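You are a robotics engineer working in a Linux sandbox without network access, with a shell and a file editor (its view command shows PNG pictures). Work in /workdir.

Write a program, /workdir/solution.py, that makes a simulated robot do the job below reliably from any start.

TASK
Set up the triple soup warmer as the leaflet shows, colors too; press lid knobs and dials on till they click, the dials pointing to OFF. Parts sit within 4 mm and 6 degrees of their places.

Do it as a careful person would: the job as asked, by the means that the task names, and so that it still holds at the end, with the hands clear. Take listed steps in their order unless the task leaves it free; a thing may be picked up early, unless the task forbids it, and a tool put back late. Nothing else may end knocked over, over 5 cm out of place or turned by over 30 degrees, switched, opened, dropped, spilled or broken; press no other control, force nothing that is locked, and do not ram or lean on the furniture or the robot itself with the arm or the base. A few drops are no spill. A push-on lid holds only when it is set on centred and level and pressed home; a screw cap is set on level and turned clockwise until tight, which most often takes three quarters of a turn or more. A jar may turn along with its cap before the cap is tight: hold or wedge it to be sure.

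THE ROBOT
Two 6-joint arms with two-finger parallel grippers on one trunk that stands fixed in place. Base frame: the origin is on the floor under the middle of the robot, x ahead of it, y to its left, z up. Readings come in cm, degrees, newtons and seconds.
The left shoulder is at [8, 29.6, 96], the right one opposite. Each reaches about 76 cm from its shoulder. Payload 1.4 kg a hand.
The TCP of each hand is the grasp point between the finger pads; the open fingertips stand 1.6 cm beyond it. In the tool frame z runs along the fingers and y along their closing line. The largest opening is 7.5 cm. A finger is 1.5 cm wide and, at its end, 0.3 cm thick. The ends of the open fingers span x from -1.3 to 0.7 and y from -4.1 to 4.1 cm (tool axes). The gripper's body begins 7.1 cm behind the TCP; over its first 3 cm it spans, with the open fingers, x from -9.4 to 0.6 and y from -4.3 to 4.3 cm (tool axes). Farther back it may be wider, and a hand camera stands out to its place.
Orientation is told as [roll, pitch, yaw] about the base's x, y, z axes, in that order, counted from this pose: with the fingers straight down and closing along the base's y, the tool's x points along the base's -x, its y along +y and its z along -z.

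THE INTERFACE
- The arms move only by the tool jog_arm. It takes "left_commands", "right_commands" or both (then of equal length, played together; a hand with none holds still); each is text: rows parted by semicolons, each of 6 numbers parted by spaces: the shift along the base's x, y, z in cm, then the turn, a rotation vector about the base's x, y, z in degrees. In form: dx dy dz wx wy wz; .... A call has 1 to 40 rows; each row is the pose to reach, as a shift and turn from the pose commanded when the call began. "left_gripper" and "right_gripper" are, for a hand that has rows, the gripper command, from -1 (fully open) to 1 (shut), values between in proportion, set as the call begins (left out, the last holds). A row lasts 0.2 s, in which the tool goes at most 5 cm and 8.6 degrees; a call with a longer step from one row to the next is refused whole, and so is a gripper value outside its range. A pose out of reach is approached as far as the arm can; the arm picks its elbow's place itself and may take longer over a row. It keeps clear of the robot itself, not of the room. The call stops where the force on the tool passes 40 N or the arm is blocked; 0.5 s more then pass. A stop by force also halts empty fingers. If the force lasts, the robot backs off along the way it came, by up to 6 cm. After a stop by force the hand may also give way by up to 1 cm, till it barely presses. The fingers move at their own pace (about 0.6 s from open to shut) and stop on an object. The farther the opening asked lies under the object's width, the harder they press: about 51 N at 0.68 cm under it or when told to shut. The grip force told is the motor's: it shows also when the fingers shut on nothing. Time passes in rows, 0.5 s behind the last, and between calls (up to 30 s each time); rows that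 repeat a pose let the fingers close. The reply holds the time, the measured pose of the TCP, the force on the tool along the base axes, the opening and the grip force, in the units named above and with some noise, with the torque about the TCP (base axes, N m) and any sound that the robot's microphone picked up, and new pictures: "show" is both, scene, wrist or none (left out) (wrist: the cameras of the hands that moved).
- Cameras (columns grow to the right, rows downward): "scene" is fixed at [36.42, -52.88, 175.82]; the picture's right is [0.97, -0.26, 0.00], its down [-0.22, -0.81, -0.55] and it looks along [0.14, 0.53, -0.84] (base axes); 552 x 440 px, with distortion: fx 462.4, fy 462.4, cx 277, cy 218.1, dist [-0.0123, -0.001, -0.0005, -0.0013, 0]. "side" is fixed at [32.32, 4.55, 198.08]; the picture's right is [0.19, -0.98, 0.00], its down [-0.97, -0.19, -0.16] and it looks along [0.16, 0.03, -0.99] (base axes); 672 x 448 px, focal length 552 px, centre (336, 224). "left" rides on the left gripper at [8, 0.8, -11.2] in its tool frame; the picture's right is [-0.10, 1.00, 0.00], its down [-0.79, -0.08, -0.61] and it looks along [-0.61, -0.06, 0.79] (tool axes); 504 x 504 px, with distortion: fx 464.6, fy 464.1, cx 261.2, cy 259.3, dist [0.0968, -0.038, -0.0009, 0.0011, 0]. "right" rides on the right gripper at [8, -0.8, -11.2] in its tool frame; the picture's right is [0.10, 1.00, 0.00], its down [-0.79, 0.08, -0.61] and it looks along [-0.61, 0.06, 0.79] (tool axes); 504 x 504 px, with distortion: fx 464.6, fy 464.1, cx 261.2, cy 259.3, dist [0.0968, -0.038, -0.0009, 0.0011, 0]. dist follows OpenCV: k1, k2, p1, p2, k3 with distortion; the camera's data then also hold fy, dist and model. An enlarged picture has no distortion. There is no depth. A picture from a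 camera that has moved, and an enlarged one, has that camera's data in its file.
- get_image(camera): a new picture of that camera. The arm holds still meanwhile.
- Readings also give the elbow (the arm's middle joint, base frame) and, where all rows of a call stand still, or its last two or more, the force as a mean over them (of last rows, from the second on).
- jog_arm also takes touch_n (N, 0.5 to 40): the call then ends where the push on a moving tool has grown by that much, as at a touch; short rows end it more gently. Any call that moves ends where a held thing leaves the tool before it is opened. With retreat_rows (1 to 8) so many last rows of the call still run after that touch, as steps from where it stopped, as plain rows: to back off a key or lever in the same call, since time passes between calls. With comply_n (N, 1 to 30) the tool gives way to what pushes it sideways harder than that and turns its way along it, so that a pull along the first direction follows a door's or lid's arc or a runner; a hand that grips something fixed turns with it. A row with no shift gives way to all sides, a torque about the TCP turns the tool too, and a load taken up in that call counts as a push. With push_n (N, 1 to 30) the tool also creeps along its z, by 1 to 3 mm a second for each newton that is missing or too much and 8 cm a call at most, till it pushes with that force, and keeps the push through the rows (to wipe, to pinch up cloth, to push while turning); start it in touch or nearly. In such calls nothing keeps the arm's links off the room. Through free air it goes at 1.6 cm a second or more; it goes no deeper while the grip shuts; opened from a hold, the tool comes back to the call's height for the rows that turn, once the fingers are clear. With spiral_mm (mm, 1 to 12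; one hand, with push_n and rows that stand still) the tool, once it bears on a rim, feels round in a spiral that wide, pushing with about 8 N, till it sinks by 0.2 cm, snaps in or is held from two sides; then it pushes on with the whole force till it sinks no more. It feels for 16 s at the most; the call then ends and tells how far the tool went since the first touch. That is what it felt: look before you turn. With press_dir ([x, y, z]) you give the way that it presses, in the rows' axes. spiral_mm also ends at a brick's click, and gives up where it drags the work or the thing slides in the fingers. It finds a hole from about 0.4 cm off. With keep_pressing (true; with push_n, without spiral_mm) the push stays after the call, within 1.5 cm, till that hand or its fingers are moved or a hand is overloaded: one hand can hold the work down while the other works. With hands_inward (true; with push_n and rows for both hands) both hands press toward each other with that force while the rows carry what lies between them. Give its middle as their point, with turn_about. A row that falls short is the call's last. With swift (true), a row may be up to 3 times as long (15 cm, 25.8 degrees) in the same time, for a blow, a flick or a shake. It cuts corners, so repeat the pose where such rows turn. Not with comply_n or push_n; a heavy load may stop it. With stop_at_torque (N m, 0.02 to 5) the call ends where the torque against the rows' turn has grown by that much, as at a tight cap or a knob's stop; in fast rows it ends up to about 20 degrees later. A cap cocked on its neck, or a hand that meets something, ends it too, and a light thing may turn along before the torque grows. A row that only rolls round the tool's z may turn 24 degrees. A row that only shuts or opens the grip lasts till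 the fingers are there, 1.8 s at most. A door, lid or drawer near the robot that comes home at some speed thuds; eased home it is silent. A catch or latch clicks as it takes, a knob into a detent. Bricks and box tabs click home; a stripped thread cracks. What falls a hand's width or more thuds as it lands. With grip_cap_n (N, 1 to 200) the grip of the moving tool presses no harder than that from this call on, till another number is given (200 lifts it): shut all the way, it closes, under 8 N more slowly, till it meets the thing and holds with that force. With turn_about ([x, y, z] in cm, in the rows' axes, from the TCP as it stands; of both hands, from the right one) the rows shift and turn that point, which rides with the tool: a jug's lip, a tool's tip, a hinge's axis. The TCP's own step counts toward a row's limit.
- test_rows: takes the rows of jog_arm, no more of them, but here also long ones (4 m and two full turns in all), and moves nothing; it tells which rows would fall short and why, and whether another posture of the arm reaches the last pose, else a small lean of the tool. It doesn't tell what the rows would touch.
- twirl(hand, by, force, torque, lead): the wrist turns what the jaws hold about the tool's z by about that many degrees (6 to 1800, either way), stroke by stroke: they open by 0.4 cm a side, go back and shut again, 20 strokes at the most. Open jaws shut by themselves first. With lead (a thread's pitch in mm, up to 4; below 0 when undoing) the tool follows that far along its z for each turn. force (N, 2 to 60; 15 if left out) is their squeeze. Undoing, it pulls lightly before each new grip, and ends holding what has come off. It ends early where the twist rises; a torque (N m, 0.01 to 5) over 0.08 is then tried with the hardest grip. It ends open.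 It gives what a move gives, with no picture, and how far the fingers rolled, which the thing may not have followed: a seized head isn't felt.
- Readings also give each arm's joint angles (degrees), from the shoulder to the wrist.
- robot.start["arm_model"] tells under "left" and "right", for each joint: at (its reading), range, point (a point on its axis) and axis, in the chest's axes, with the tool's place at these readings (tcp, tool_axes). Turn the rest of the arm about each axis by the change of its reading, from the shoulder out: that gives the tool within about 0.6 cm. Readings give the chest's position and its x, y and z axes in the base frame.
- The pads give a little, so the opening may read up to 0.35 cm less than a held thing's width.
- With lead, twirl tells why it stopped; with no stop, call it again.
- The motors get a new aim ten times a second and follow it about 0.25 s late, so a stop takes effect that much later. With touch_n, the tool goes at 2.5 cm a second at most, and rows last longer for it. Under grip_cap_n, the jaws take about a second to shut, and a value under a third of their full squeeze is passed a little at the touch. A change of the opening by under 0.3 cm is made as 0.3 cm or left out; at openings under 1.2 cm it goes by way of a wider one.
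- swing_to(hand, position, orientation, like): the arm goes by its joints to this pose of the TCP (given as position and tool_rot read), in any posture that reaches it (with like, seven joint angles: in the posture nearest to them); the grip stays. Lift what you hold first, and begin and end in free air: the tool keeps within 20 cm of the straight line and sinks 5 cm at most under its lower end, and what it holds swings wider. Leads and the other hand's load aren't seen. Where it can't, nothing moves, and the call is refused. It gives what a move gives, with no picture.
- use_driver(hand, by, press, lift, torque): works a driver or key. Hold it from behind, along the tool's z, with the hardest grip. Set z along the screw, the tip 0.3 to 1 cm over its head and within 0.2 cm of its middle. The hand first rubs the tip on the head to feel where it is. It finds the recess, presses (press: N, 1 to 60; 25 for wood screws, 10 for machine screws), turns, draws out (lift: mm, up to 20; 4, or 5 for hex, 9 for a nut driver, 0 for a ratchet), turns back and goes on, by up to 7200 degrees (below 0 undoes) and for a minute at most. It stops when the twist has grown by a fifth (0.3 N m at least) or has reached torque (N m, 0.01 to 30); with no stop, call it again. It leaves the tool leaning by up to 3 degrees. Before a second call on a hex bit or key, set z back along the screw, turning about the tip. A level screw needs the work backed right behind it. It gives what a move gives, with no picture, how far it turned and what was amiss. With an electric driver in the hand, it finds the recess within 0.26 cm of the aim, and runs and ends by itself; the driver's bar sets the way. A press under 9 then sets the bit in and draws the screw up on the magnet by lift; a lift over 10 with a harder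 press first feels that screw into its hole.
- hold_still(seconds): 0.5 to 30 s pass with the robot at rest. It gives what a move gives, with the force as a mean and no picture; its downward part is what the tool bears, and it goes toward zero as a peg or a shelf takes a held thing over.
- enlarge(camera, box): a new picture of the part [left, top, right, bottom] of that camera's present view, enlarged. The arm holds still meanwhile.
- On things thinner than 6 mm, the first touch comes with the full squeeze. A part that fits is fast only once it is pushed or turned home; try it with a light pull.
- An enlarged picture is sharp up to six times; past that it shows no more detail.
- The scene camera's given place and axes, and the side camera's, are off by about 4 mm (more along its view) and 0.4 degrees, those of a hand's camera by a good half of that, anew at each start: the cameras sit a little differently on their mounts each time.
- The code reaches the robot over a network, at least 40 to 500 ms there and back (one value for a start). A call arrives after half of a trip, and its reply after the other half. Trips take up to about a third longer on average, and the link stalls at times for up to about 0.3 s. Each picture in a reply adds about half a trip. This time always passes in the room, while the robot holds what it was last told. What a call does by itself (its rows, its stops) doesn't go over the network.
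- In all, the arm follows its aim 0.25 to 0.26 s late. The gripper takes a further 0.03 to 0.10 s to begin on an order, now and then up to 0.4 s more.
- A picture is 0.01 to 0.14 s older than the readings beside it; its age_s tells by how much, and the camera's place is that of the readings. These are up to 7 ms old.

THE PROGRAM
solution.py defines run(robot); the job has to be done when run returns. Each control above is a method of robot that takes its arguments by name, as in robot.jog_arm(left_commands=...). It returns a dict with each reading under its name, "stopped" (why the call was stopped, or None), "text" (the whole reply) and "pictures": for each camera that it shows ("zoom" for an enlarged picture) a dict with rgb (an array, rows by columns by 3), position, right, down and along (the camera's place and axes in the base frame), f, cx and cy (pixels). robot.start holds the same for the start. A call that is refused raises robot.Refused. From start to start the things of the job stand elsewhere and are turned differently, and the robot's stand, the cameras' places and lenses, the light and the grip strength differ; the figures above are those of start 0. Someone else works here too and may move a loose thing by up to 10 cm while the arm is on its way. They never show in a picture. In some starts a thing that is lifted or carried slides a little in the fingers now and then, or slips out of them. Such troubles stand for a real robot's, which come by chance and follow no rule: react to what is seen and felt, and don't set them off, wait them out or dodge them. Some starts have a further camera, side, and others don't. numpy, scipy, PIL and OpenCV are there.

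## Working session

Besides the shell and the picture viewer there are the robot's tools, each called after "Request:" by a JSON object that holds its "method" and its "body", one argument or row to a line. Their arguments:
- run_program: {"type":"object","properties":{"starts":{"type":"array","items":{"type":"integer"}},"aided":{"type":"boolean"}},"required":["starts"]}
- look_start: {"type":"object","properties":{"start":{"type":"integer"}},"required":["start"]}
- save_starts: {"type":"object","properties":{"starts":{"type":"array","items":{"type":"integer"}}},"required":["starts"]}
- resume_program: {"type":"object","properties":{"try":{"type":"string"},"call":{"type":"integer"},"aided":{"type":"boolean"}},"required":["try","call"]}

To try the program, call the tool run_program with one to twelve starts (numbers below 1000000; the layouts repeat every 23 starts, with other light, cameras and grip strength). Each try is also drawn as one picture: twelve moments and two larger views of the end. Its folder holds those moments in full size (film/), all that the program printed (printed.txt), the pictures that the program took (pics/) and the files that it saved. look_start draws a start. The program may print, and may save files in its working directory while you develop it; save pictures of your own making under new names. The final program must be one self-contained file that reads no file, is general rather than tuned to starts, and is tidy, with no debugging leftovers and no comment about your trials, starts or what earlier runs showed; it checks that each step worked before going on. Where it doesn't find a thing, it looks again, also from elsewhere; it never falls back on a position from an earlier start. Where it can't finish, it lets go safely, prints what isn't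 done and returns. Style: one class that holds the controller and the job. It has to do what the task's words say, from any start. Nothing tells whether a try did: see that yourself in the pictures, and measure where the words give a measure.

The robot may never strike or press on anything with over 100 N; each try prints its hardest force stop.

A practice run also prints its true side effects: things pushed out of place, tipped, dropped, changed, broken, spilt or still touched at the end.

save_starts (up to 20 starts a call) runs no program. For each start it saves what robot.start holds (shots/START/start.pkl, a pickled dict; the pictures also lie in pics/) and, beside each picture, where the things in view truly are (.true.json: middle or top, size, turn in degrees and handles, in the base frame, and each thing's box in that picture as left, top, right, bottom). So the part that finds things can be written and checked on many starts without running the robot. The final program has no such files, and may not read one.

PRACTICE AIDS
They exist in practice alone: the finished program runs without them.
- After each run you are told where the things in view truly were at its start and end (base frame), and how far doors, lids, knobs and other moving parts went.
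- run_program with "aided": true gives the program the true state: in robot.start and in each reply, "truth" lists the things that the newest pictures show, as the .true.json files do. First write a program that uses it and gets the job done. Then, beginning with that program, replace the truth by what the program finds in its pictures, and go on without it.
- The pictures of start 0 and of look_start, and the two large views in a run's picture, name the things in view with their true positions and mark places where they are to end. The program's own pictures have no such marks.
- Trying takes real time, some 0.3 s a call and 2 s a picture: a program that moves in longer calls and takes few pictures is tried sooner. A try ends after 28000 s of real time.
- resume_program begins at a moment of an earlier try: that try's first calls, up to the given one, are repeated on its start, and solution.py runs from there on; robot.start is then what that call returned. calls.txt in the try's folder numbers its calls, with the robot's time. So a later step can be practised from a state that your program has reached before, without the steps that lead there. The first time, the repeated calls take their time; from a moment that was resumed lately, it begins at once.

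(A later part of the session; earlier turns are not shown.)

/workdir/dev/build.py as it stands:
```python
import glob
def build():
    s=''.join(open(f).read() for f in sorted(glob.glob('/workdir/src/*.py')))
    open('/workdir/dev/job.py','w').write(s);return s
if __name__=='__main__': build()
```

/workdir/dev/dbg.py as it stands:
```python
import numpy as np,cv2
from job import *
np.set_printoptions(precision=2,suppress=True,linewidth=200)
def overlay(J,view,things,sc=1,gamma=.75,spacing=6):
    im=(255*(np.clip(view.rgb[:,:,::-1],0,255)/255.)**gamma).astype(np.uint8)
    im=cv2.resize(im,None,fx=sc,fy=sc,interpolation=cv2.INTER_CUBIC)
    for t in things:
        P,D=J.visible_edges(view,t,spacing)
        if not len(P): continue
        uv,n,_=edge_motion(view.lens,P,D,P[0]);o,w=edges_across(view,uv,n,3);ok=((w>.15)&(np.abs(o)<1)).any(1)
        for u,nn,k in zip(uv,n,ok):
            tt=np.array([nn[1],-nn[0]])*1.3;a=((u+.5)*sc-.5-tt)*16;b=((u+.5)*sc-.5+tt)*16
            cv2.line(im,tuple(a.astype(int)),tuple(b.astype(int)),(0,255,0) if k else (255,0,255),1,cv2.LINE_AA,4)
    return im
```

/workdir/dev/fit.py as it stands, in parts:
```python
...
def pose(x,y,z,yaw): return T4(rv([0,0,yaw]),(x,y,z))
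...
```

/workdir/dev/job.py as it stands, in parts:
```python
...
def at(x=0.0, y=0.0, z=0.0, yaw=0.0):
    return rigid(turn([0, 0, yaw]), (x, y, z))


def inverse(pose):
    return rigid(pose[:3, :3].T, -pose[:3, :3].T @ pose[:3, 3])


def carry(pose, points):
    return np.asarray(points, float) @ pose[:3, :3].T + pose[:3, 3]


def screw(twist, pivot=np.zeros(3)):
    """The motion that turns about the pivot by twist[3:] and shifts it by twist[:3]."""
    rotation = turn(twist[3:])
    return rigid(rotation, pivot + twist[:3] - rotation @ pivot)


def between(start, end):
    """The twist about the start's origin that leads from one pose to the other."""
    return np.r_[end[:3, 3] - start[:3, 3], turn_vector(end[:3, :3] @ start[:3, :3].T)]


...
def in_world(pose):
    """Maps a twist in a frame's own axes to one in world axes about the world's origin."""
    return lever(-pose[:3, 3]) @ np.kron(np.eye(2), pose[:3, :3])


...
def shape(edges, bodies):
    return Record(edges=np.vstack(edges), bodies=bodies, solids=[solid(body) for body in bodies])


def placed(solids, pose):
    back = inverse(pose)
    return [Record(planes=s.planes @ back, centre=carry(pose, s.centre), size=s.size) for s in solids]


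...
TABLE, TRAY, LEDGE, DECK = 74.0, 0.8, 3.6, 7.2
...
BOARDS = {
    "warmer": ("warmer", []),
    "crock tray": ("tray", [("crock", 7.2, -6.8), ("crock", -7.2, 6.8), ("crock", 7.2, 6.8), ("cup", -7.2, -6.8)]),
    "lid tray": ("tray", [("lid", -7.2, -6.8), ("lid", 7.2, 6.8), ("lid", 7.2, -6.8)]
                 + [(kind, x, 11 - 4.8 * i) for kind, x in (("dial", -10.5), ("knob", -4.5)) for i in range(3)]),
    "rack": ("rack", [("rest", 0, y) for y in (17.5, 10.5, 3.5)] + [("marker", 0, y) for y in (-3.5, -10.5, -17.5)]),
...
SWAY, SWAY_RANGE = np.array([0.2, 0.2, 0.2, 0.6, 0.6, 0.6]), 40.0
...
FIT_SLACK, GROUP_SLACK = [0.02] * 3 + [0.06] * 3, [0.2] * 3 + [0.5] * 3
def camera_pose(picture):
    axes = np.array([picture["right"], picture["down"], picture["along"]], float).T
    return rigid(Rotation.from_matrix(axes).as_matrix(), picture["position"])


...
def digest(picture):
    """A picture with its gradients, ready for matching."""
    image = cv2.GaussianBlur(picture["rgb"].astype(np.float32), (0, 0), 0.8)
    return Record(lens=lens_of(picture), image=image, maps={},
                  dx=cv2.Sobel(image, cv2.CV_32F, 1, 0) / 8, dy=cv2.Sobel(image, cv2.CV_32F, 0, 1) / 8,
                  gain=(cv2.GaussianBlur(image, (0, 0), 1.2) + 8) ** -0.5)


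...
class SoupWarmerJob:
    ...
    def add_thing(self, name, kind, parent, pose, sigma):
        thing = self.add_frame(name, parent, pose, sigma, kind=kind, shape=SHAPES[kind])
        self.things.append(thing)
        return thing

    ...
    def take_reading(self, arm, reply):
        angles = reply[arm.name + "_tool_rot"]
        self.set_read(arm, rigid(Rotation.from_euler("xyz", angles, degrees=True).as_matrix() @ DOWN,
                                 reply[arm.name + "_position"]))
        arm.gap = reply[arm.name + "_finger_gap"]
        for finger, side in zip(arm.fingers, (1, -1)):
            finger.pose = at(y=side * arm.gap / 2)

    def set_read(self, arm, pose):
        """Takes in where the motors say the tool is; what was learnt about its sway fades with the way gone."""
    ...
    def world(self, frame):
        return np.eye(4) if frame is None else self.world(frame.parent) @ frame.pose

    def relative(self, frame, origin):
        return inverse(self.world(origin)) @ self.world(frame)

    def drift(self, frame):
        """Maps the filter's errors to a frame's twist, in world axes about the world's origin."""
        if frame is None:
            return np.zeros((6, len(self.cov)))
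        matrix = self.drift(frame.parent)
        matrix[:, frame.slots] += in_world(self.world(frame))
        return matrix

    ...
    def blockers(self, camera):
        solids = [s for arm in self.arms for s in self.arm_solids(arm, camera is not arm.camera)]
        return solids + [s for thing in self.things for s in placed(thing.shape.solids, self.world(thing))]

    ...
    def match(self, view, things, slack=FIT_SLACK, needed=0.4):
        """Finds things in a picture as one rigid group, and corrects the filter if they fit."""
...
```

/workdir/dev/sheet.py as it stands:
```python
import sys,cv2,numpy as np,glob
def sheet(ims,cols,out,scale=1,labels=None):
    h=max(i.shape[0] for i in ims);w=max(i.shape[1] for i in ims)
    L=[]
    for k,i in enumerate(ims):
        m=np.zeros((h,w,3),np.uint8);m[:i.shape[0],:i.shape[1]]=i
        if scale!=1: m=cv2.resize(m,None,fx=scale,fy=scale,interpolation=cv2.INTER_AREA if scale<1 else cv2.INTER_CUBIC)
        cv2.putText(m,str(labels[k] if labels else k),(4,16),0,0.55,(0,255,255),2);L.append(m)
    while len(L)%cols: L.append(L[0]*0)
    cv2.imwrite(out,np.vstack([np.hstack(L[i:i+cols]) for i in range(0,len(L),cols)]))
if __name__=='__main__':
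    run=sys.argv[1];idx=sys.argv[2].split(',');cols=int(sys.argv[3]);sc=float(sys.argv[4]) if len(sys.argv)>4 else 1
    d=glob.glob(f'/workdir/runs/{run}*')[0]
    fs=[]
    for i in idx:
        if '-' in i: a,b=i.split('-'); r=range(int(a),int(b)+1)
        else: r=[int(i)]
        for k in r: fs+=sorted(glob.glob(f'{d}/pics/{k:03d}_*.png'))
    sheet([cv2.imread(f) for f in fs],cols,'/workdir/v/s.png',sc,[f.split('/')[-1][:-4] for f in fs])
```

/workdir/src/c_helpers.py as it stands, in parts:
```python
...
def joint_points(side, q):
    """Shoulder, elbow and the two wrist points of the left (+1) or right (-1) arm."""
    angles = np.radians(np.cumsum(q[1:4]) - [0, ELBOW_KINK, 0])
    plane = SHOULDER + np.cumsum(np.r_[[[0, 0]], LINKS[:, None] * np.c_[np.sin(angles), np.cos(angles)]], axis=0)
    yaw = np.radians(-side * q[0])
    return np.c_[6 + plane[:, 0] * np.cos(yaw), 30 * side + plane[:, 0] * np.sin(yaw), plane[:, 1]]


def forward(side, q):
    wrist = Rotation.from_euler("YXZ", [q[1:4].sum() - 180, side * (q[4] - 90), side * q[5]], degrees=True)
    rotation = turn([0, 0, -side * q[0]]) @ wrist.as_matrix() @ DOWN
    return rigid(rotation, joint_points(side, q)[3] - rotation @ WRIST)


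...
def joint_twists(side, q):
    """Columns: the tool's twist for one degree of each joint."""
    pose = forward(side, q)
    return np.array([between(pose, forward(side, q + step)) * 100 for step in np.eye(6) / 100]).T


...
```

View /workdir/v/s.png

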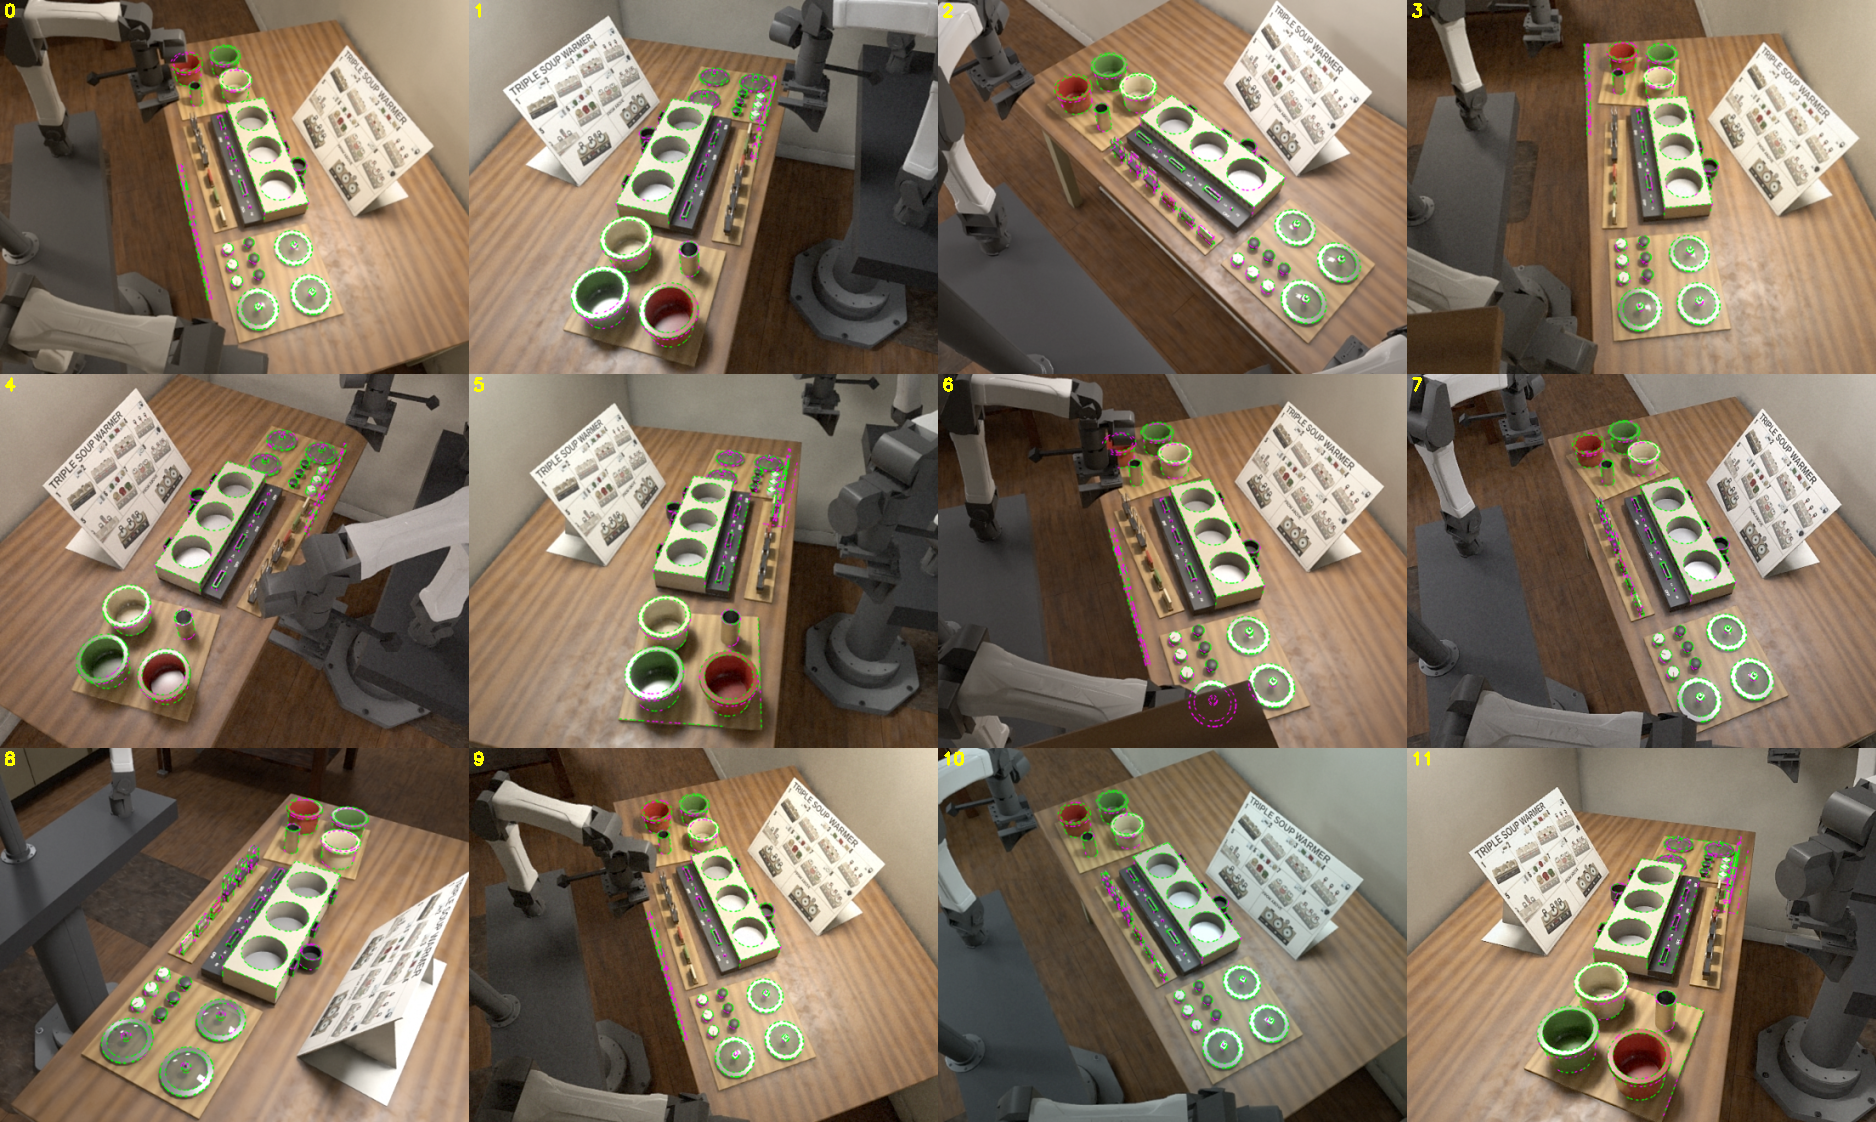

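```bash
cd /workdir && cat > dev/t_replay.py <<'E'
import sys,pickle,json,time;sys.path.insert(0,'/workdir/dev')
import build;build.build()
import job
from dbg import *
from sheet import sheet
def mkview(J,pic,cam):
    v=digest(pic);v.camera=cam;v.rgb=pic['rgb'];v.blockers=J.blockers(cam);return v
def setup(st):
    d=pickle.load(open(f'/workdir/shots/{st}/start.pkl','rb'));J=SoupWarmerJob(Record(start=d))
    v=mkview(J,d['pictures']['scene'],J.fixed[0])
    for name,(kind,parts) in BOARDS.items():
        if name=='rack':
            b=J.add_thing(name,kind,None,J.things[0].pose@at(-19),[1,1,.01,.02,.02,3]);v=mkview(J,d['pictures']['side'],J.fixed[1]);J.match(v,J.things[:1],GROUP_SLACK)
        else: b=J.add_thing(name,kind,None,at(56,18,TABLE),[8,25,.01,.02,.02,8])
        g=[b]+[J.add_thing(k,k,b,at(x,y,TRAY),[.3,.3,.02,.3,.3,3]) for k,x,y in parts]
        v.blockers=[s for t in g for s in placed(t.shape.solids,J.world(t))]
        J.match(v,g,[.5,.5,.5,1,1,1],0);v.blockers=J.blockers(v.camera);J.match(v,g,GROUP_SLACK,.1)
    return J
def process(J,l):
    for a in J.arms: J.take_reading(a,l['r'])
    cam={f.name:f for f in J.fixed+[a.camera for a in J.arms]}[l['cam']]
    for a in J.arms:
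        if a.camera is cam: J.set_read(a,camera_pose(l['pic'])@inverse(a.mount))
    v=mkview(J,l['pic'],cam);f=J.match(v,J.things,GROUP_SLACK,.25);v.blockers=J.blockers(cam)
    q=[(t.kind,J.match(v,[t])) for t in J.things]
    return v,f,[(k,f) for k,f in q if f]
if __name__=='__main__':
  job.SWAY[:]=[.6,.6,.6,2,2,2];job.SWAY_RANGE=10
  for st in(1,14):
    J=setup(st);ims=[];out=[];Q={}
    for l in pickle.load(open(f'/workdir/runs/007_start{st}/log.pkl','rb')):
        if l['tag'] not in('','err'): continue
        t0=time.time();v,f,q=process(J,l)
        for k,g in q: Q.setdefault(k,[]).append(g.quality)
        print(l['cam'],'group',f and '%.2f'%f.quality,' '.join('%s%.1f'%(k[:2],g.quality) for k,g in q),'%.1fs'%(time.time()-t0))
        if l['tag']=='err':
            a=J.arms[l['cam']=='right'];ims.append(overlay(J,v,J.things+a.fingers))
            M=np.linalg.solve(in_world(J.world(a.camera)),J.drift(a.camera)-J.drift(J.things[0]))
            out.append(dict(side=a.side,q=a.q,read=a.read,mount=a.mount,cam=J.relative(a.camera,J.things[0]),base=J.things[0].pose,cov=M@J.cov@M.T,lead=None))
    print({k:np.percentile(v,[10,50,90]) for k,v in Q.items()})
    pickle.dump(out,open(f'/workdir/dev/err{st}.pkl','wb'));sheet(ims[::3],4,f'/workdir/v/s{st}.png',.95)
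E
python3 dev/t_replay.py
```

```text
scene group 0.62 wa0.8 tr0.8 cr0.7 cr0.7 cr0.6 cu0.5 li0.4 li0.3 li0.4 ra0.6 re0.4 re0.5 re0.5 1.4s
scene group 0.69 wa0.9 cr1.0 tr1.0 li0.8 li0.7 li0.8 di0.9 di0.8 di0.8 kn0.9 kn0.9 kn0.7 ra0.7 re0.3 re0.2 re0.1 ma0.8 ma0.7 ma0.9 1.1s
scene group 0.85 wa1.0 tr1.0 li0.8 li0.8 li0.9 di0.9 di0.9 di0.9 kn0.9 kn0.9 kn0.8 ra0.8 ma0.8 0.5s
scene group 0.77 wa0.9 cr0.9 cr0.8 cr0.8 cu0.8 ra0.7 re0.4 re0.1 0.4s
side group 0.72 wa0.8 tr1.0 cr0.8 cr0.9 cr0.8 cu0.4 tr1.0 li0.7 li0.8 li0.8 di0.7 di0.8 di0.8 ra0.5 re0.7 re0.6 re0.6 0.5s
side group 0.75 wa0.8 cr0.8 li0.9 li0.8 di0.9 di0.8 kn0.7 kn0.8 ra0.8 re0.4 re0.3 re0.3 ma0.9 ma0.9 ma0.9 0.5s
side group 0.86 wa1.0 li0.8 li0.9 li0.8 di0.8 di0.9 di0.9 kn0.8 kn0.8 kn0.8 ra1.0 0.4s
side group 0.82 wa0.7 cr0.9 cr0.8 cr0.8 cu1.0 ra1.0 re0.1 0.3s
left group 0.75 wa0.8 cr0.7 cr0.2 cu0.8 1.0s
left group 0.73 wa0.9 li0.6 li0.6 li0.7 di0.8 di0.9 di0.9 kn0.9 kn0.9 kn0.9 ma0.8 0.7s
left group 0.55 wa0.9 cr0.7 cr0.7 cu0.7 re0.3 re0.2 0.7s
left group 0.88 wa0.9 0.7s
left group 0.81 wa1.0 li0.8 li0.7 li0.8 di0.9 di0.9 di0.8 kn0.9 kn0.9 kn0.9 ma1.0 0.6s
left group 0.77 wa0.9 li0.7 li0.5 0.6s
left group 0.37 wa0.9 cr0.5 re0.4 re0.3 re0.4 0.6s
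left group 0.75 wa0.8 li0.7 li0.7 0.5s
left group 0.39 wa0.9 cr0.6 ra0.5 re0.5 re0.5 re0.3 ma0.8 0.7s
left group 0.78 wa0.8 li0.5 li0.7 li0.7 di0.9 di0.9 di0.9 kn0.9 kn0.9 ra0.3 ma1.0 ma0.7 0.5s
left group 0.41 wa0.8 ra0.3 re0.5 re0.3 re0.1 ma0.7 ma0.8 0.6s
left group 0.51 wa0.8 li0.5 ra0.3 re0.5 re0.4 ma0.9 ma0.9 ma0.8 0.6s
left group 0.88 wa1.0 li0.9 li0.9 li0.8 di1.0 di0.8 kn0.9 kn0.9 kn0.9 0.5s
left group 0.76 wa0.8 li0.5 li0.8 li0.8 di0.9 di0.8 kn0.9 kn0.9 kn0.8 ra0.2 ma0.9 ma0.8 0.5s
left group 0.72 wa0.8 cr0.7 cr0.6 cr0.5 cu0.7 0.4s
left group 0.83 wa0.9 li0.9 li0.8 li0.7 di0.8 kn0.9 kn0.8 kn0.8 ma0.9 0.5s
left group 0.75 cr0.7 cr0.7 cr0.7 cu0.8 0.5s
left group 0.87 wa0.9 li0.9 li0.8 kn0.9 kn0.9 kn0.9 0.5s
right group 0.42 wa0.8 cr0.5 cr0.7 cr0.7 cu0.7 ra0.0 re0.3 re0.4 re0.1 ma0.8 ma0.7 0.6s
right group 0.77 wa0.8 li0.8 di0.8 kn0.7 kn0.8 ra0.4 ma0.8 ma0.7 0.5s
right group 0.75 wa0.8 li1.0 li0.7 di0.8 di0.9 di1.0 kn0.8 kn0.8 kn0.8 ra0.4 ma0.8 ma0.8 ma0.8 0.5s
right group 0.73 wa0.8 li0.7 di0.9 kn0.8 kn0.8 kn0.8 ra0.5 ma0.9 ma0.8 0.5s
right group 0.78 wa0.9 li0.8 li0.7 li0.7 di0.8 di0.9 di0.8 kn0.8 kn0.8 kn0.8 ra0.3 ma0.8 ma0.6 0.5s
right group 0.73 wa0.9 cr0.3 li0.8 di0.9 di0.9 kn0.9 kn0.8 kn0.8 ra0.4 ma0.3 ma0.7 0.5s
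right group 0.77 li0.9 li0.6 li0.7 di0.7 di0.8 di0.8 kn0.7 kn0.7 kn0.7 0.5s
right group 0.82 wa0.8 li0.9 ma0.7 0.4s
right group 0.77 wa0.8 li0.9 li0.7 di0.9 di0.9 di0.8 kn0.9 kn0.9 kn0.8 ra0.2 ma0.5 0.5s
right group 0.56 wa0.8 li0.7 ra0.5 re0.1 ma0.6 ma0.9 ma0.9 0.4s
right group 0.87 li0.9 li0.9 0.4s
right group 0.82 wa0.8 li0.8 li0.8 kn0.7 kn0.9 0.4s
right group 0.77 wa0.8 li1.0 ma0.9 0.4s
right group 0.72 wa0.7 li0.9 li0.7 li0.6 di0.8 di0.8 di0.8 kn0.8 kn0.9 kn0.8 ra0.5 ma0.8 0.5s
right group 0.85 wa0.9 li0.9 li0.8 0.4s
right group 0.72 wa0.8 li0.7 di0.9 di0.8 di0.8 kn0.8 kn0.9 kn0.9 ra0.4 ma0.9 ma0.7 0.5s
right group 0.66 wa0.8 li0.4 di0.9 di0.8 kn0.6 kn0.8 ra0.4 ma0.7 ma0.8 ma0.8 0.5s
right group 0.74 wa0.8 li0.7 di0.8 kn0.9 kn0.9 kn0.9 ra0.5 ma0.7 0.4s
{'warmer': array([0.78, 0.84, 0.93]), 'tray': array([0.86, 1.  , 1.  ]), 'crock': array([0.48, 0.74, 0.88]), 'cup': array([0.49, 0.74, 0.85]), 'lid': array([0.53, 0.77, 0.89]), 'rack': array([0.25, 0.46, 0.8 ]), 'rest': array([0.12, 0.37, 0.52]), 'dial': array([0.77, 0.85, 0.91]), 'knob': array([0.75, 0.84, 0.91]), 'marker': array([0.66, 0.78, 0.91])}
scene group 0.71 wa0.8 tr1.0 cr0.5 cr0.7 cr0.7 cu0.6 tr1.0 li0.8 li0.9 li0.8 di0.7 di0.7 di0.9 kn0.6 ra0.7 re0.5 re0.3 re0.3 ma0.8 ma0.8 0.7s
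scene group 0.74 wa0.9 tr1.0 cr0.8 cu0.8 li1.0 kn0.9 ra0.8 re0.7 re0.6 re0.5 ma0.8 ma0.6 ma0.8 0.4s
scene group 0.87 wa1.0 li0.8 li0.9 li0.9 di0.9 di0.9 di0.8 kn0.9 kn0.9 kn0.9 0.4s
scene group 0.86 wa0.9 tr1.0 cr0.8 cr0.9 cr0.9 cu0.8 0.3s
side group 0.76 wa0.8 tr1.0 cr0.8 cr0.7 cr0.8 cu0.8 tr1.0 li0.9 li1.0 li0.9 di0.7 di0.9 di0.9 ra0.5 re0.4 re0.3 re0.4 0.2s
side group 0.70 wa0.9 tr1.0 cr0.0 cu0.6 li0.9 ra0.8 re0.7 re0.6 re0.5 ma0.9 ma0.9 0.4s
side group 0.92 wa1.0 li1.0 li0.9 li1.0 di0.8 di0.8 di0.9 kn0.8 kn0.9 kn0.7 ra0.7 ma1.0 ma0.8 0.5s
side group 0.84 wa1.0 tr1.0 cr0.8 cr0.9 cr0.8 cu0.6 0.4s
left group 0.82 wa0.9 0.7s
left group 0.64 wa0.7 tr1.0 cr0.6 cr0.4 cr0.8 cu0.7 0.6s
left group 0.74 wa0.8 li0.7 li0.5 ma0.8 0.5s
left group 0.80 wa1.0 li0.7 li0.7 li0.7 di0.8 di0.8 di0.8 kn0.9 kn0.9 kn0.9 0.5s
left group 0.72 wa0.9 li0.5 li0.7 li0.4 di0.8 di0.8 di0.9 kn0.9 kn0.8 kn0.7 ra0.6 ma0.9 ma0.8 0.5s
left group 0.60 wa0.8 ra0.5 re0.4 re0.2 re0.3 ma0.9 ma0.8 0.6s
left group 0.84 wa0.9 cr0.6 0.4s
left group 0.78 wa0.9 cr0.5 cr0.8 cu0.8 0.4s
left group 0.46 wa0.8 cr0.4 ra0.2 re0.3 re0.3 re0.5 0.6s
left group 0.71 wa0.9 tr1.0 li0.7 li0.7 di0.6 kn0.9 kn0.9 kn0.7 ra0.4 ma0.9 ma0.8 0.6s
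left group 0.50 wa0.9 cr0.5 re0.2 re0.3 re0.4 0.6s
left group 0.66 wa0.8 tr1.0 cr0.7 cr0.5 cr0.7 cu0.7 0.5s
left group 0.55 wa0.8 re0.3 re0.2 0.5s
left group 0.42 wa0.8 ra0.4 re0.4 re0.3 re0.4 ma0.9 0.7s
left group 0.41 wa0.8 ra0.3 re0.3 re0.2 re0.4 ma0.9 0.7s
left group 0.48 wa0.9 cr0.5 cu0.5 ra0.8 re0.2 re0.2 re0.3 ma0.7 0.5s
left group 0.72 wa0.9 cr0.7 cr0.6 cu0.7 0.5s
left group 0.76 wa0.9 li0.7 li0.7 li0.7 di0.9 di0.9 di0.8 kn0.9 kn0.9 kn0.9 0.5s
right group 0.57 wa0.8 cr0.6 cr0.3 ra0.2 re0.3 re0.2 re0.4 ma0.9 ma1.0 0.8s
right group 0.90 wa0.9 li0.9 0.4s
right group 0.80 wa1.0 li0.8 li0.8 di0.7 di0.8 kn0.8 kn0.8 kn0.8 0.5s
right group 0.94 wa0.9 li0.9 0.4s
right group 0.69 wa0.9 li0.6 kn0.9 ra0.5 re0.3 ma0.9 ma0.8 ma0.8 0.5s
right group 0.75 wa0.9 li0.7 di0.8 di0.8 kn0.8 kn0.9 kn0.7 ra0.3 ma0.4 ma0.8 0.5s
right group 0.77 wa0.9 li0.8 kn1.0 kn1.0 ra0.5 ma0.9 ma0.9 ma0.8 0.5s
right group 0.79 wa0.9 li0.8 kn0.9 kn0.9 kn1.0 ra0.5 ma0.8 ma0.8 0.5s
right group 0.81 wa0.9 li0.9 li0.7 li0.8 di0.8 di0.8 di0.8 kn0.9 kn0.9 kn0.8 ra0.2 ma0.9 0.5s
right group 0.81 wa0.9 li0.9 li0.8 li0.6 di0.8 di0.9 di0.8 kn0.9 kn0.9 kn0.9 0.5s
right group 0.73 wa0.9 kn0.8 ra0.4 re0.4 re0.3 ma0.8 ma0.9 ma0.8 0.5s
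right group 0.58 wa0.8 cr0.6 cr0.6 cr0.5 cu0.7 ra0.0 re0.2 re0.1 re0.4 ma0.9 ma0.8 ma0.9 0.5s
right group 0.75 wa0.8 li0.8 kn0.9 ra0.5 ma0.8 ma0.9 ma0.9 0.5s
right group 0.84 li0.9 li0.8 li0.8 kn0.8 kn0.9 kn0.8 0.5s
right group 0.70 wa0.8 cr0.5 li0.8 kn0.9 ra0.5 ma0.5 ma0.7 0.5s
right group 0.63 wa0.9 cr0.6 cr0.7 cr0.8 cu0.7 ra0.4 re0.0 re0.1 ma0.8 ma0.9 0.5s
right group 0.83 wa0.9 li0.9 di0.9 kn0.8 kn1.0 ra0.6 re0.6 ma0.8 ma0.7 ma0.8 0.5s
right group 0.59 wa0.8 ra0.6 re0.4 re0.2 re0.4 ma0.7 ma0.7 ma0.8 0.5s
{'warmer': array([0.79, 0.87, 0.95]), 'tray': array([0.98, 1.  , 1.  ]), 'crock': array([0.44, 0.66, 0.83]), 'cup': array([0.6 , 0.67, 0.8 ]), 'lid': array([0.65, 0.81, 0.94]), 'dial': array([0.74, 0.83, 0.89]), 'knob': array([0.75, 0.87, 0.94]), 'rack': array([0.22, 0.47, 0.72]), 'rest': array([0.19, 0.32, 0.55]), 'marker': array([0.73, 0.82, 0.93])}
```

View /workdir/v/s14.png

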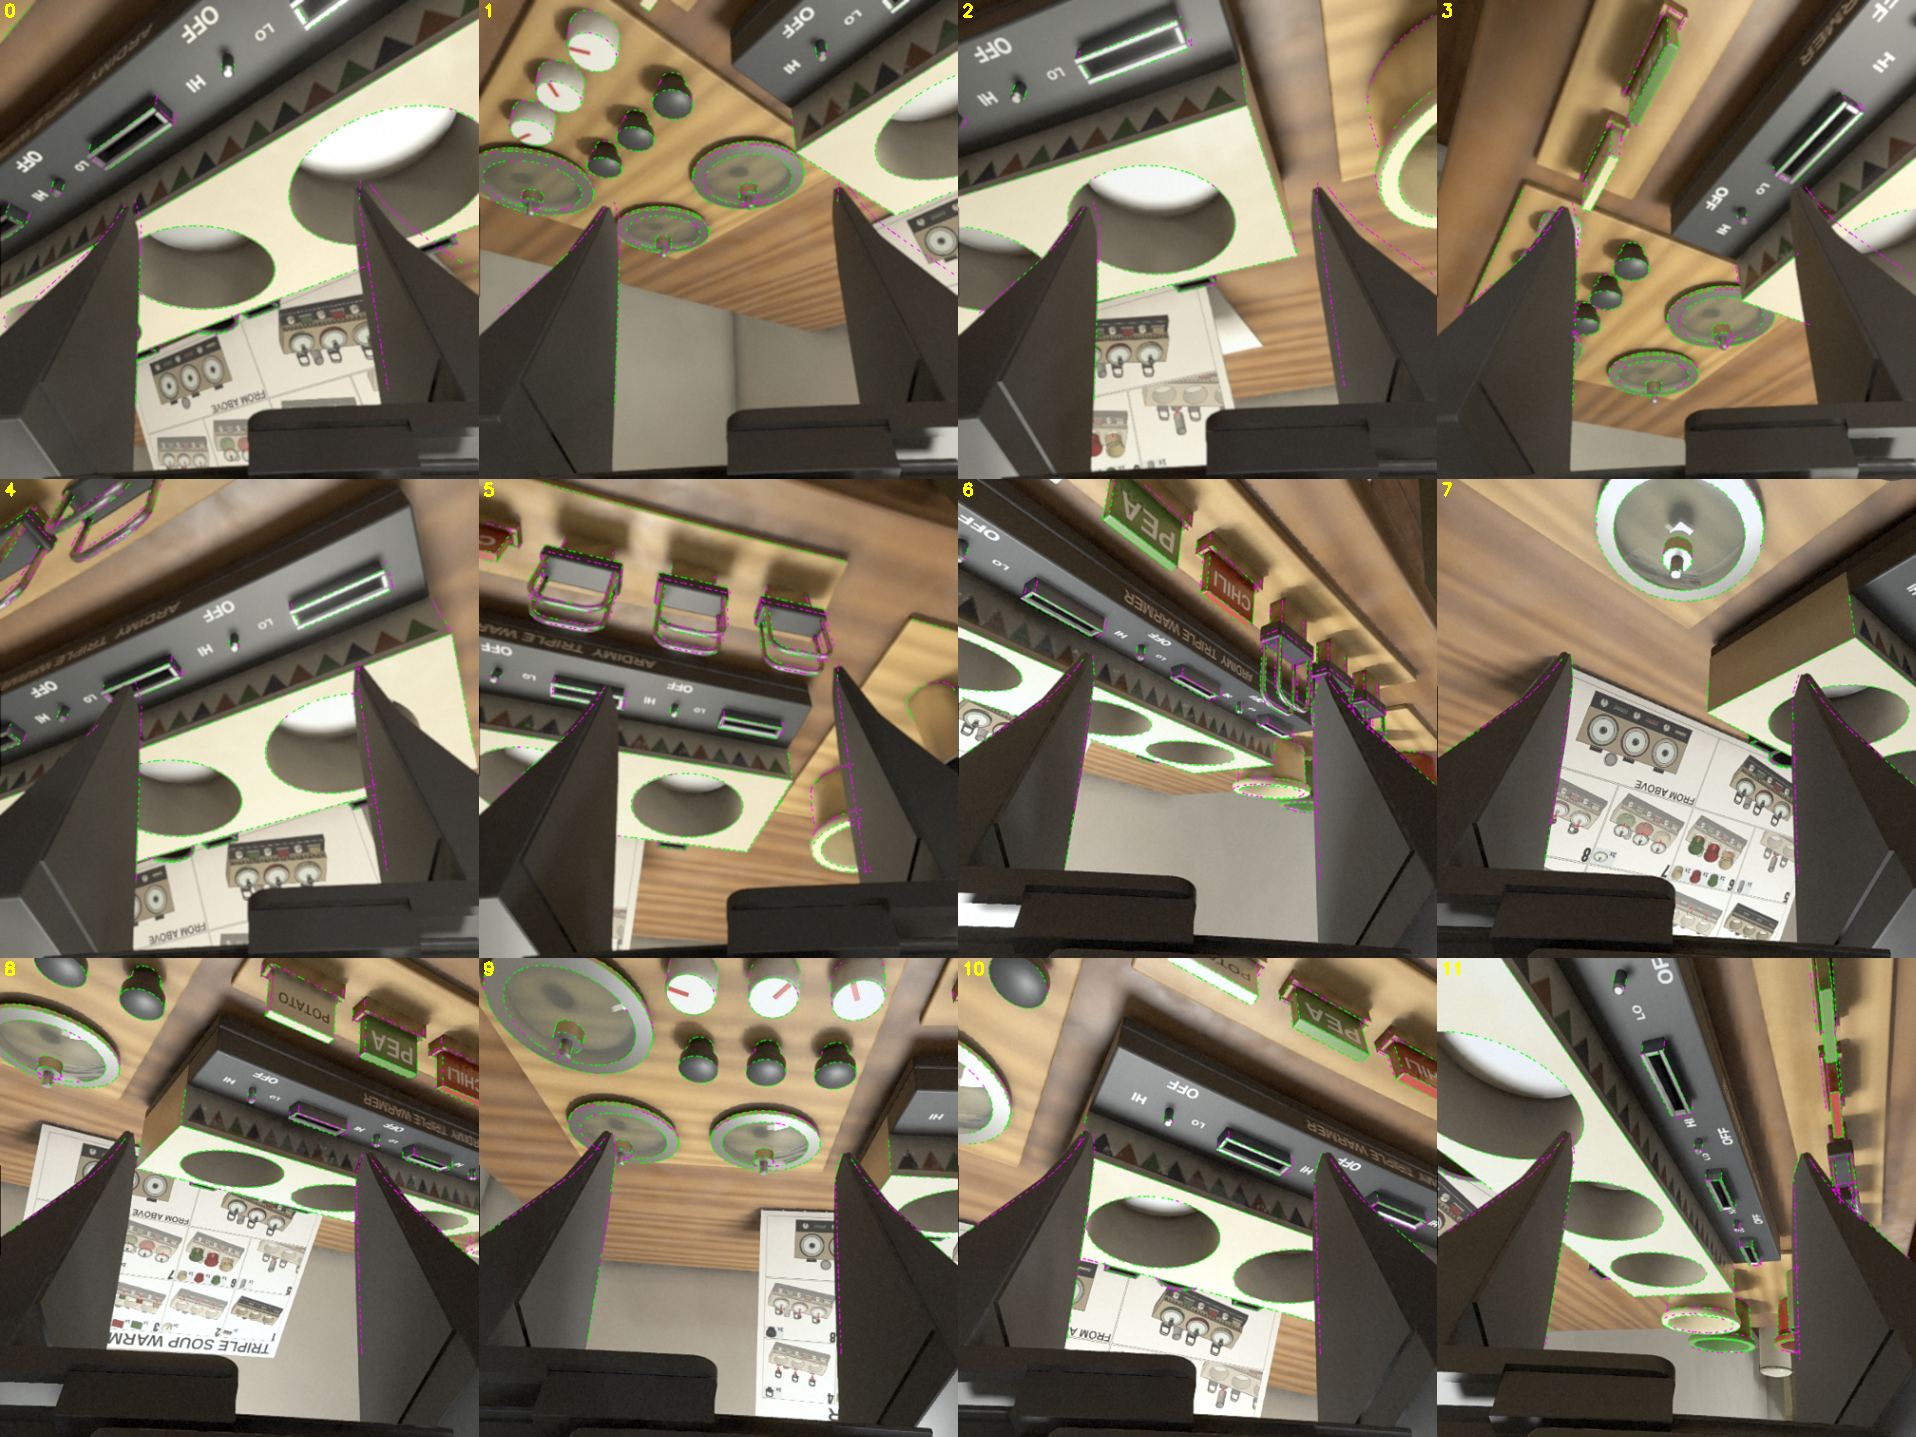

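```bash
cd /workdir && cat > dev/t_err.py <<'E'
import sys,pickle;sys.path.insert(0,'/workdir/dev')
from dbg import *
from scipy.optimize import least_squares
def grav(side,q):
    P=joint_points(side,q);T=forward(side,q);Jt=joint_twists(side,q)
    def pe(q):
        P=joint_points(side,q);T=forward(side,q)
        return (1.0*(P[0,2]+P[1,2])/2+.8*(P[1,2]+P[2,2])/2+.5*P[2,2]+.4*P[3,2]+.8*carry(T,[-4.4,0,-9])[2])*.0981
    return np.array([-(pe(q+e*.01)-pe(q))/np.radians(.01) for e in np.eye(6)])
for st in(1,14):
  D=pickle.load(open(f'/workdir/dev/err{st}.pkl','rb'));rec=pickle.load(open(f'/workdir/runs/007_start{st}/rec.pkl','rb'))
  for side in(1,-1):
    E=[e for e in D if e['side']==side];R=[r for r in rec if r['h']==('left' if side>0 else 'right')][(side>0):][:18]
    for e,r in zip(E,R): e['g']=grav(side,e['q']);e['dir']=np.sign(r['q']-r['qa']);e['W']=np.linalg.cholesky(np.linalg.inv(e['cov']+np.diag([.03]*3+[.1]*3)**2)).T
    B=E[-1]['base']
    for name,use in[('tool',''),('joint','j'),('flex','jf'),('back','jfb'),('wrist point','w')]:
        def res(x,raw=False):
            o=[]
            for e in E:
                q=e['q']+('j' in use)*x[12:18]+('f' in use)*x[18:24]*e['g']+('b' in use)*x[24:30]*e['dir']
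                T=screw(x[:6],np.array([55,18,78.]))@forward(side,q)@screw(x[6:12]);M=B@e['cam']
                if raw: o.append(between(np.eye(4),inverse(T)@M@inverse(e['mount'])))
                else: o.append(e['W']@between(np.eye(4),inverse(M)@T@e['mount']))
            return np.array(o) if raw else np.r_[np.concatenate(o),x/np.r_[[1]*6,1,1,1,5,5,5,[2]*6,[.5]*6,[.5]*6]]
        if use=='w': continue
        s=least_squares(res,np.zeros(30));r=res(s.x,True)
        print(st,side,name,'chi %.1f'%(2*s.cost/len(E)),'rms',r.std(0),'\n    base',s.x[:6],'tool',s.x[6:12],*(['\n    j',s.x[12:18],'f',s.x[18:24],'b',s.x[24:]] if use else []))
E
python3 dev/t_err.py
```

```text
1 1 tool chi 29.8 rms [0.08 0.16 0.15 0.26 0.37 0.13] 
    base [-0.04  0.31  0.28  0.35 -0.92  0.1 ] tool [-0.44 -0.18 -0.19 -0.99 -0.29 -1.8 ]
1 1 joint chi 6.7 rms [0.05 0.08 0.08 0.14 0.12 0.12] 
    base [-0.47  0.09  0.16 -0.01 -0.57 -0.03] tool [-0.19 -0.19 -0.49 -0.1   0.24 -1.67] 
    j [ 0.23  0.79 -0.72 -0.88  1.47  0.32] f [0. 0. 0. 0. 0. 0.] b [0. 0. 0. 0. 0. 0.]
1 1 flex chi 6.4 rms [0.05 0.08 0.08 0.14 0.12 0.11] 
    base [-0.46  0.08  0.09 -0.02 -0.52 -0.03] tool [-0.23 -0.18 -0.42 -0.13  0.19 -1.66] 
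    j [ 0.24  0.36 -0.74 -0.78  1.46  0.32] f [-0.    0.02  0.02  0.12  0.61  0.  ] b [0. 0. 0. 0. 0. 0.]
1 1 back chi 4.4 rms [0.05 0.06 0.08 0.13 0.12 0.07] 
    base [-0.53  0.1   0.05 -0.04 -0.51 -0.05] tool [-0.28 -0.17 -0.42 -0.07  0.17 -1.73] 
    j [ 0.32  0.34 -1.08 -0.74  1.56  0.33] f [-0.    0.03  0.06  0.15  0.25 -0.  ] b [-0.08 -0.04 -0.01 -0.03 -0.1  -0.04]
1 -1 tool chi 101.9 rms [0.19 0.27 0.16 0.62 0.51 0.33] 
    base [-0.04 -0.55 -1.14 -1.26  1.73 -0.18] tool [ 0.66  0.12  0.04  0.52  1.02 -1.11]
1 -1 joint chi 32.2 rms [0.14 0.12 0.14 0.15 0.41 0.15] 
    base [ 1.02  0.67  0.74  0.14 -0.97  0.22] tool [ 0.42  0.08 -0.19 -0.01  0.05 -0.91] 
    j [-0.29  1.77 -0.94  3.22  0.71 -0.12] f [0. 0. 0. 0. 0. 0.] b [0. 0. 0. 0. 0. 0.]
1 -1 flex chi 24.4 rms [0.14 0.09 0.11 0.14 0.33 0.15] 
    base [ 1.2   0.89 -0.53  0.17 -0.53  0.19] tool [ 0.31  0.03 -0.47 -0.08 -0.07 -0.9 ] 
    j [-0.21 -0.78  4.59  4.23  1.01 -0.14] f [ 0.    0.12 -1.    0.27  0.74  0.  ] b [0. 0. 0. 0. 0. 0.]
1 -1 back chi 18.9 rms [0.13 0.05 0.11 0.06 0.34 0.06] 
    base [ 0.94  0.68 -0.47  0.09 -0.47  0.19] tool [ 0.21  0.   -0.32 -0.04  0.04 -0.81] 
    j [-0.08 -0.58  2.97  4.11  0.92 -0.13] f [-0.    0.13 -0.76  0.3   0.   -0.  ] b [-0.15  0.01  0.11  0.04 -0.14 -0.08]
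14 1 tool chi 22.8 rms [0.07 0.18 0.09 0.25 0.3  0.2 ] 
    base [ 0.13  0.08 -0.27  0.23  0.46 -0.15] tool [ 0.82  0.11 -0.15 -0.83  1.14 -2.97]
14 1 joint chi 6.5 rms [0.04 0.11 0.05 0.16 0.12 0.16] 
    base [ 0.65 -0.09  0.29 -0.15 -0.39 -0.15] tool [ 0.58  0.06 -0.09  0.11  0.19 -2.79] 
    j [ 0.35  0.52 -0.09  1.3   1.41  0.43] f [0. 0. 0. 0. 0. 0.] b [0. 0. 0. 0. 0. 0.]
14 1 flex chi 6.2 rms [0.04 0.11 0.05 0.15 0.1  0.15] 
    base [ 0.66 -0.09  0.34 -0.16 -0.35 -0.15] tool [ 0.58  0.06  0.07  0.07  0.16 -2.77] 
    j [0.33 0.11 0.12 1.25 1.37 0.42] f [ 0.    0.02 -0.02  0.31  0.5   0.  ] b [0. 0. 0. 0. 0. 0.]
14 1 back chi 2.9 rms [0.04 0.08 0.05 0.14 0.1  0.11] 
    base [ 0.65 -0.09  0.41 -0.14 -0.48 -0.13] tool [ 0.41  0.06  0.07  0.1  -0.05 -2.72] 
    j [0.3  0.09 0.07 1.47 1.36 0.42] f [0.   0.03 0.   0.23 0.27 0.  ] b [-0.09 -0.05 -0.01 -0.02 -0.14 -0.05]
14 -1 tool chi 11.0 rms [0.06 0.11 0.03 0.17 0.16 0.12] 
    base [-0.18 -0.08 -0.58 -0.43  0.08 -0.04] tool [-0.2  -0.2  -0.17  0.03  0.1  -2.16]
14 -1 joint chi 5.7 rms [0.05 0.07 0.04 0.12 0.13 0.12] 
    base [ 0.2   0.11  0.7  -0.1  -0.82  0.04] tool [-0.15 -0.15  0.01  0.18  0.05 -1.83] 
    j [-0.13  0.6   0.69 -0.26 -0.33 -0.34] f [0. 0. 0. 0. 0. 0.] b [0. 0. 0. 0. 0. 0.]
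14 -1 flex chi 4.7 rms [0.05 0.06 0.04 0.12 0.08 0.11] 
    base [ 0.28  0.17  0.47 -0.16 -0.69  0.05] tool [-0.11 -0.14  0.2   0.24  0.03 -1.87] 
    j [-0.18 -0.57  1.1  -0.15 -0.39 -0.34] f [-0.    0.06 -0.05  0.54  0.34  0.  ] b [0. 0. 0. 0. 0. 0.]
14 -1 back chi 1.7 rms [0.03 0.04 0.03 0.08 0.07 0.06] 
    base [ 0.16  0.08  0.63 -0.2  -0.87  0.03] tool [-0.16 -0.17  0.09  0.18  0.05 -1.85] 
    j [-0.17  0.14  0.21 -0.21 -0.47 -0.35] f [0.   0.05 0.04 0.35 0.11 0.  ] b [-0.11 -0.05  0.02  0.01 -0.11 -0.05]
```

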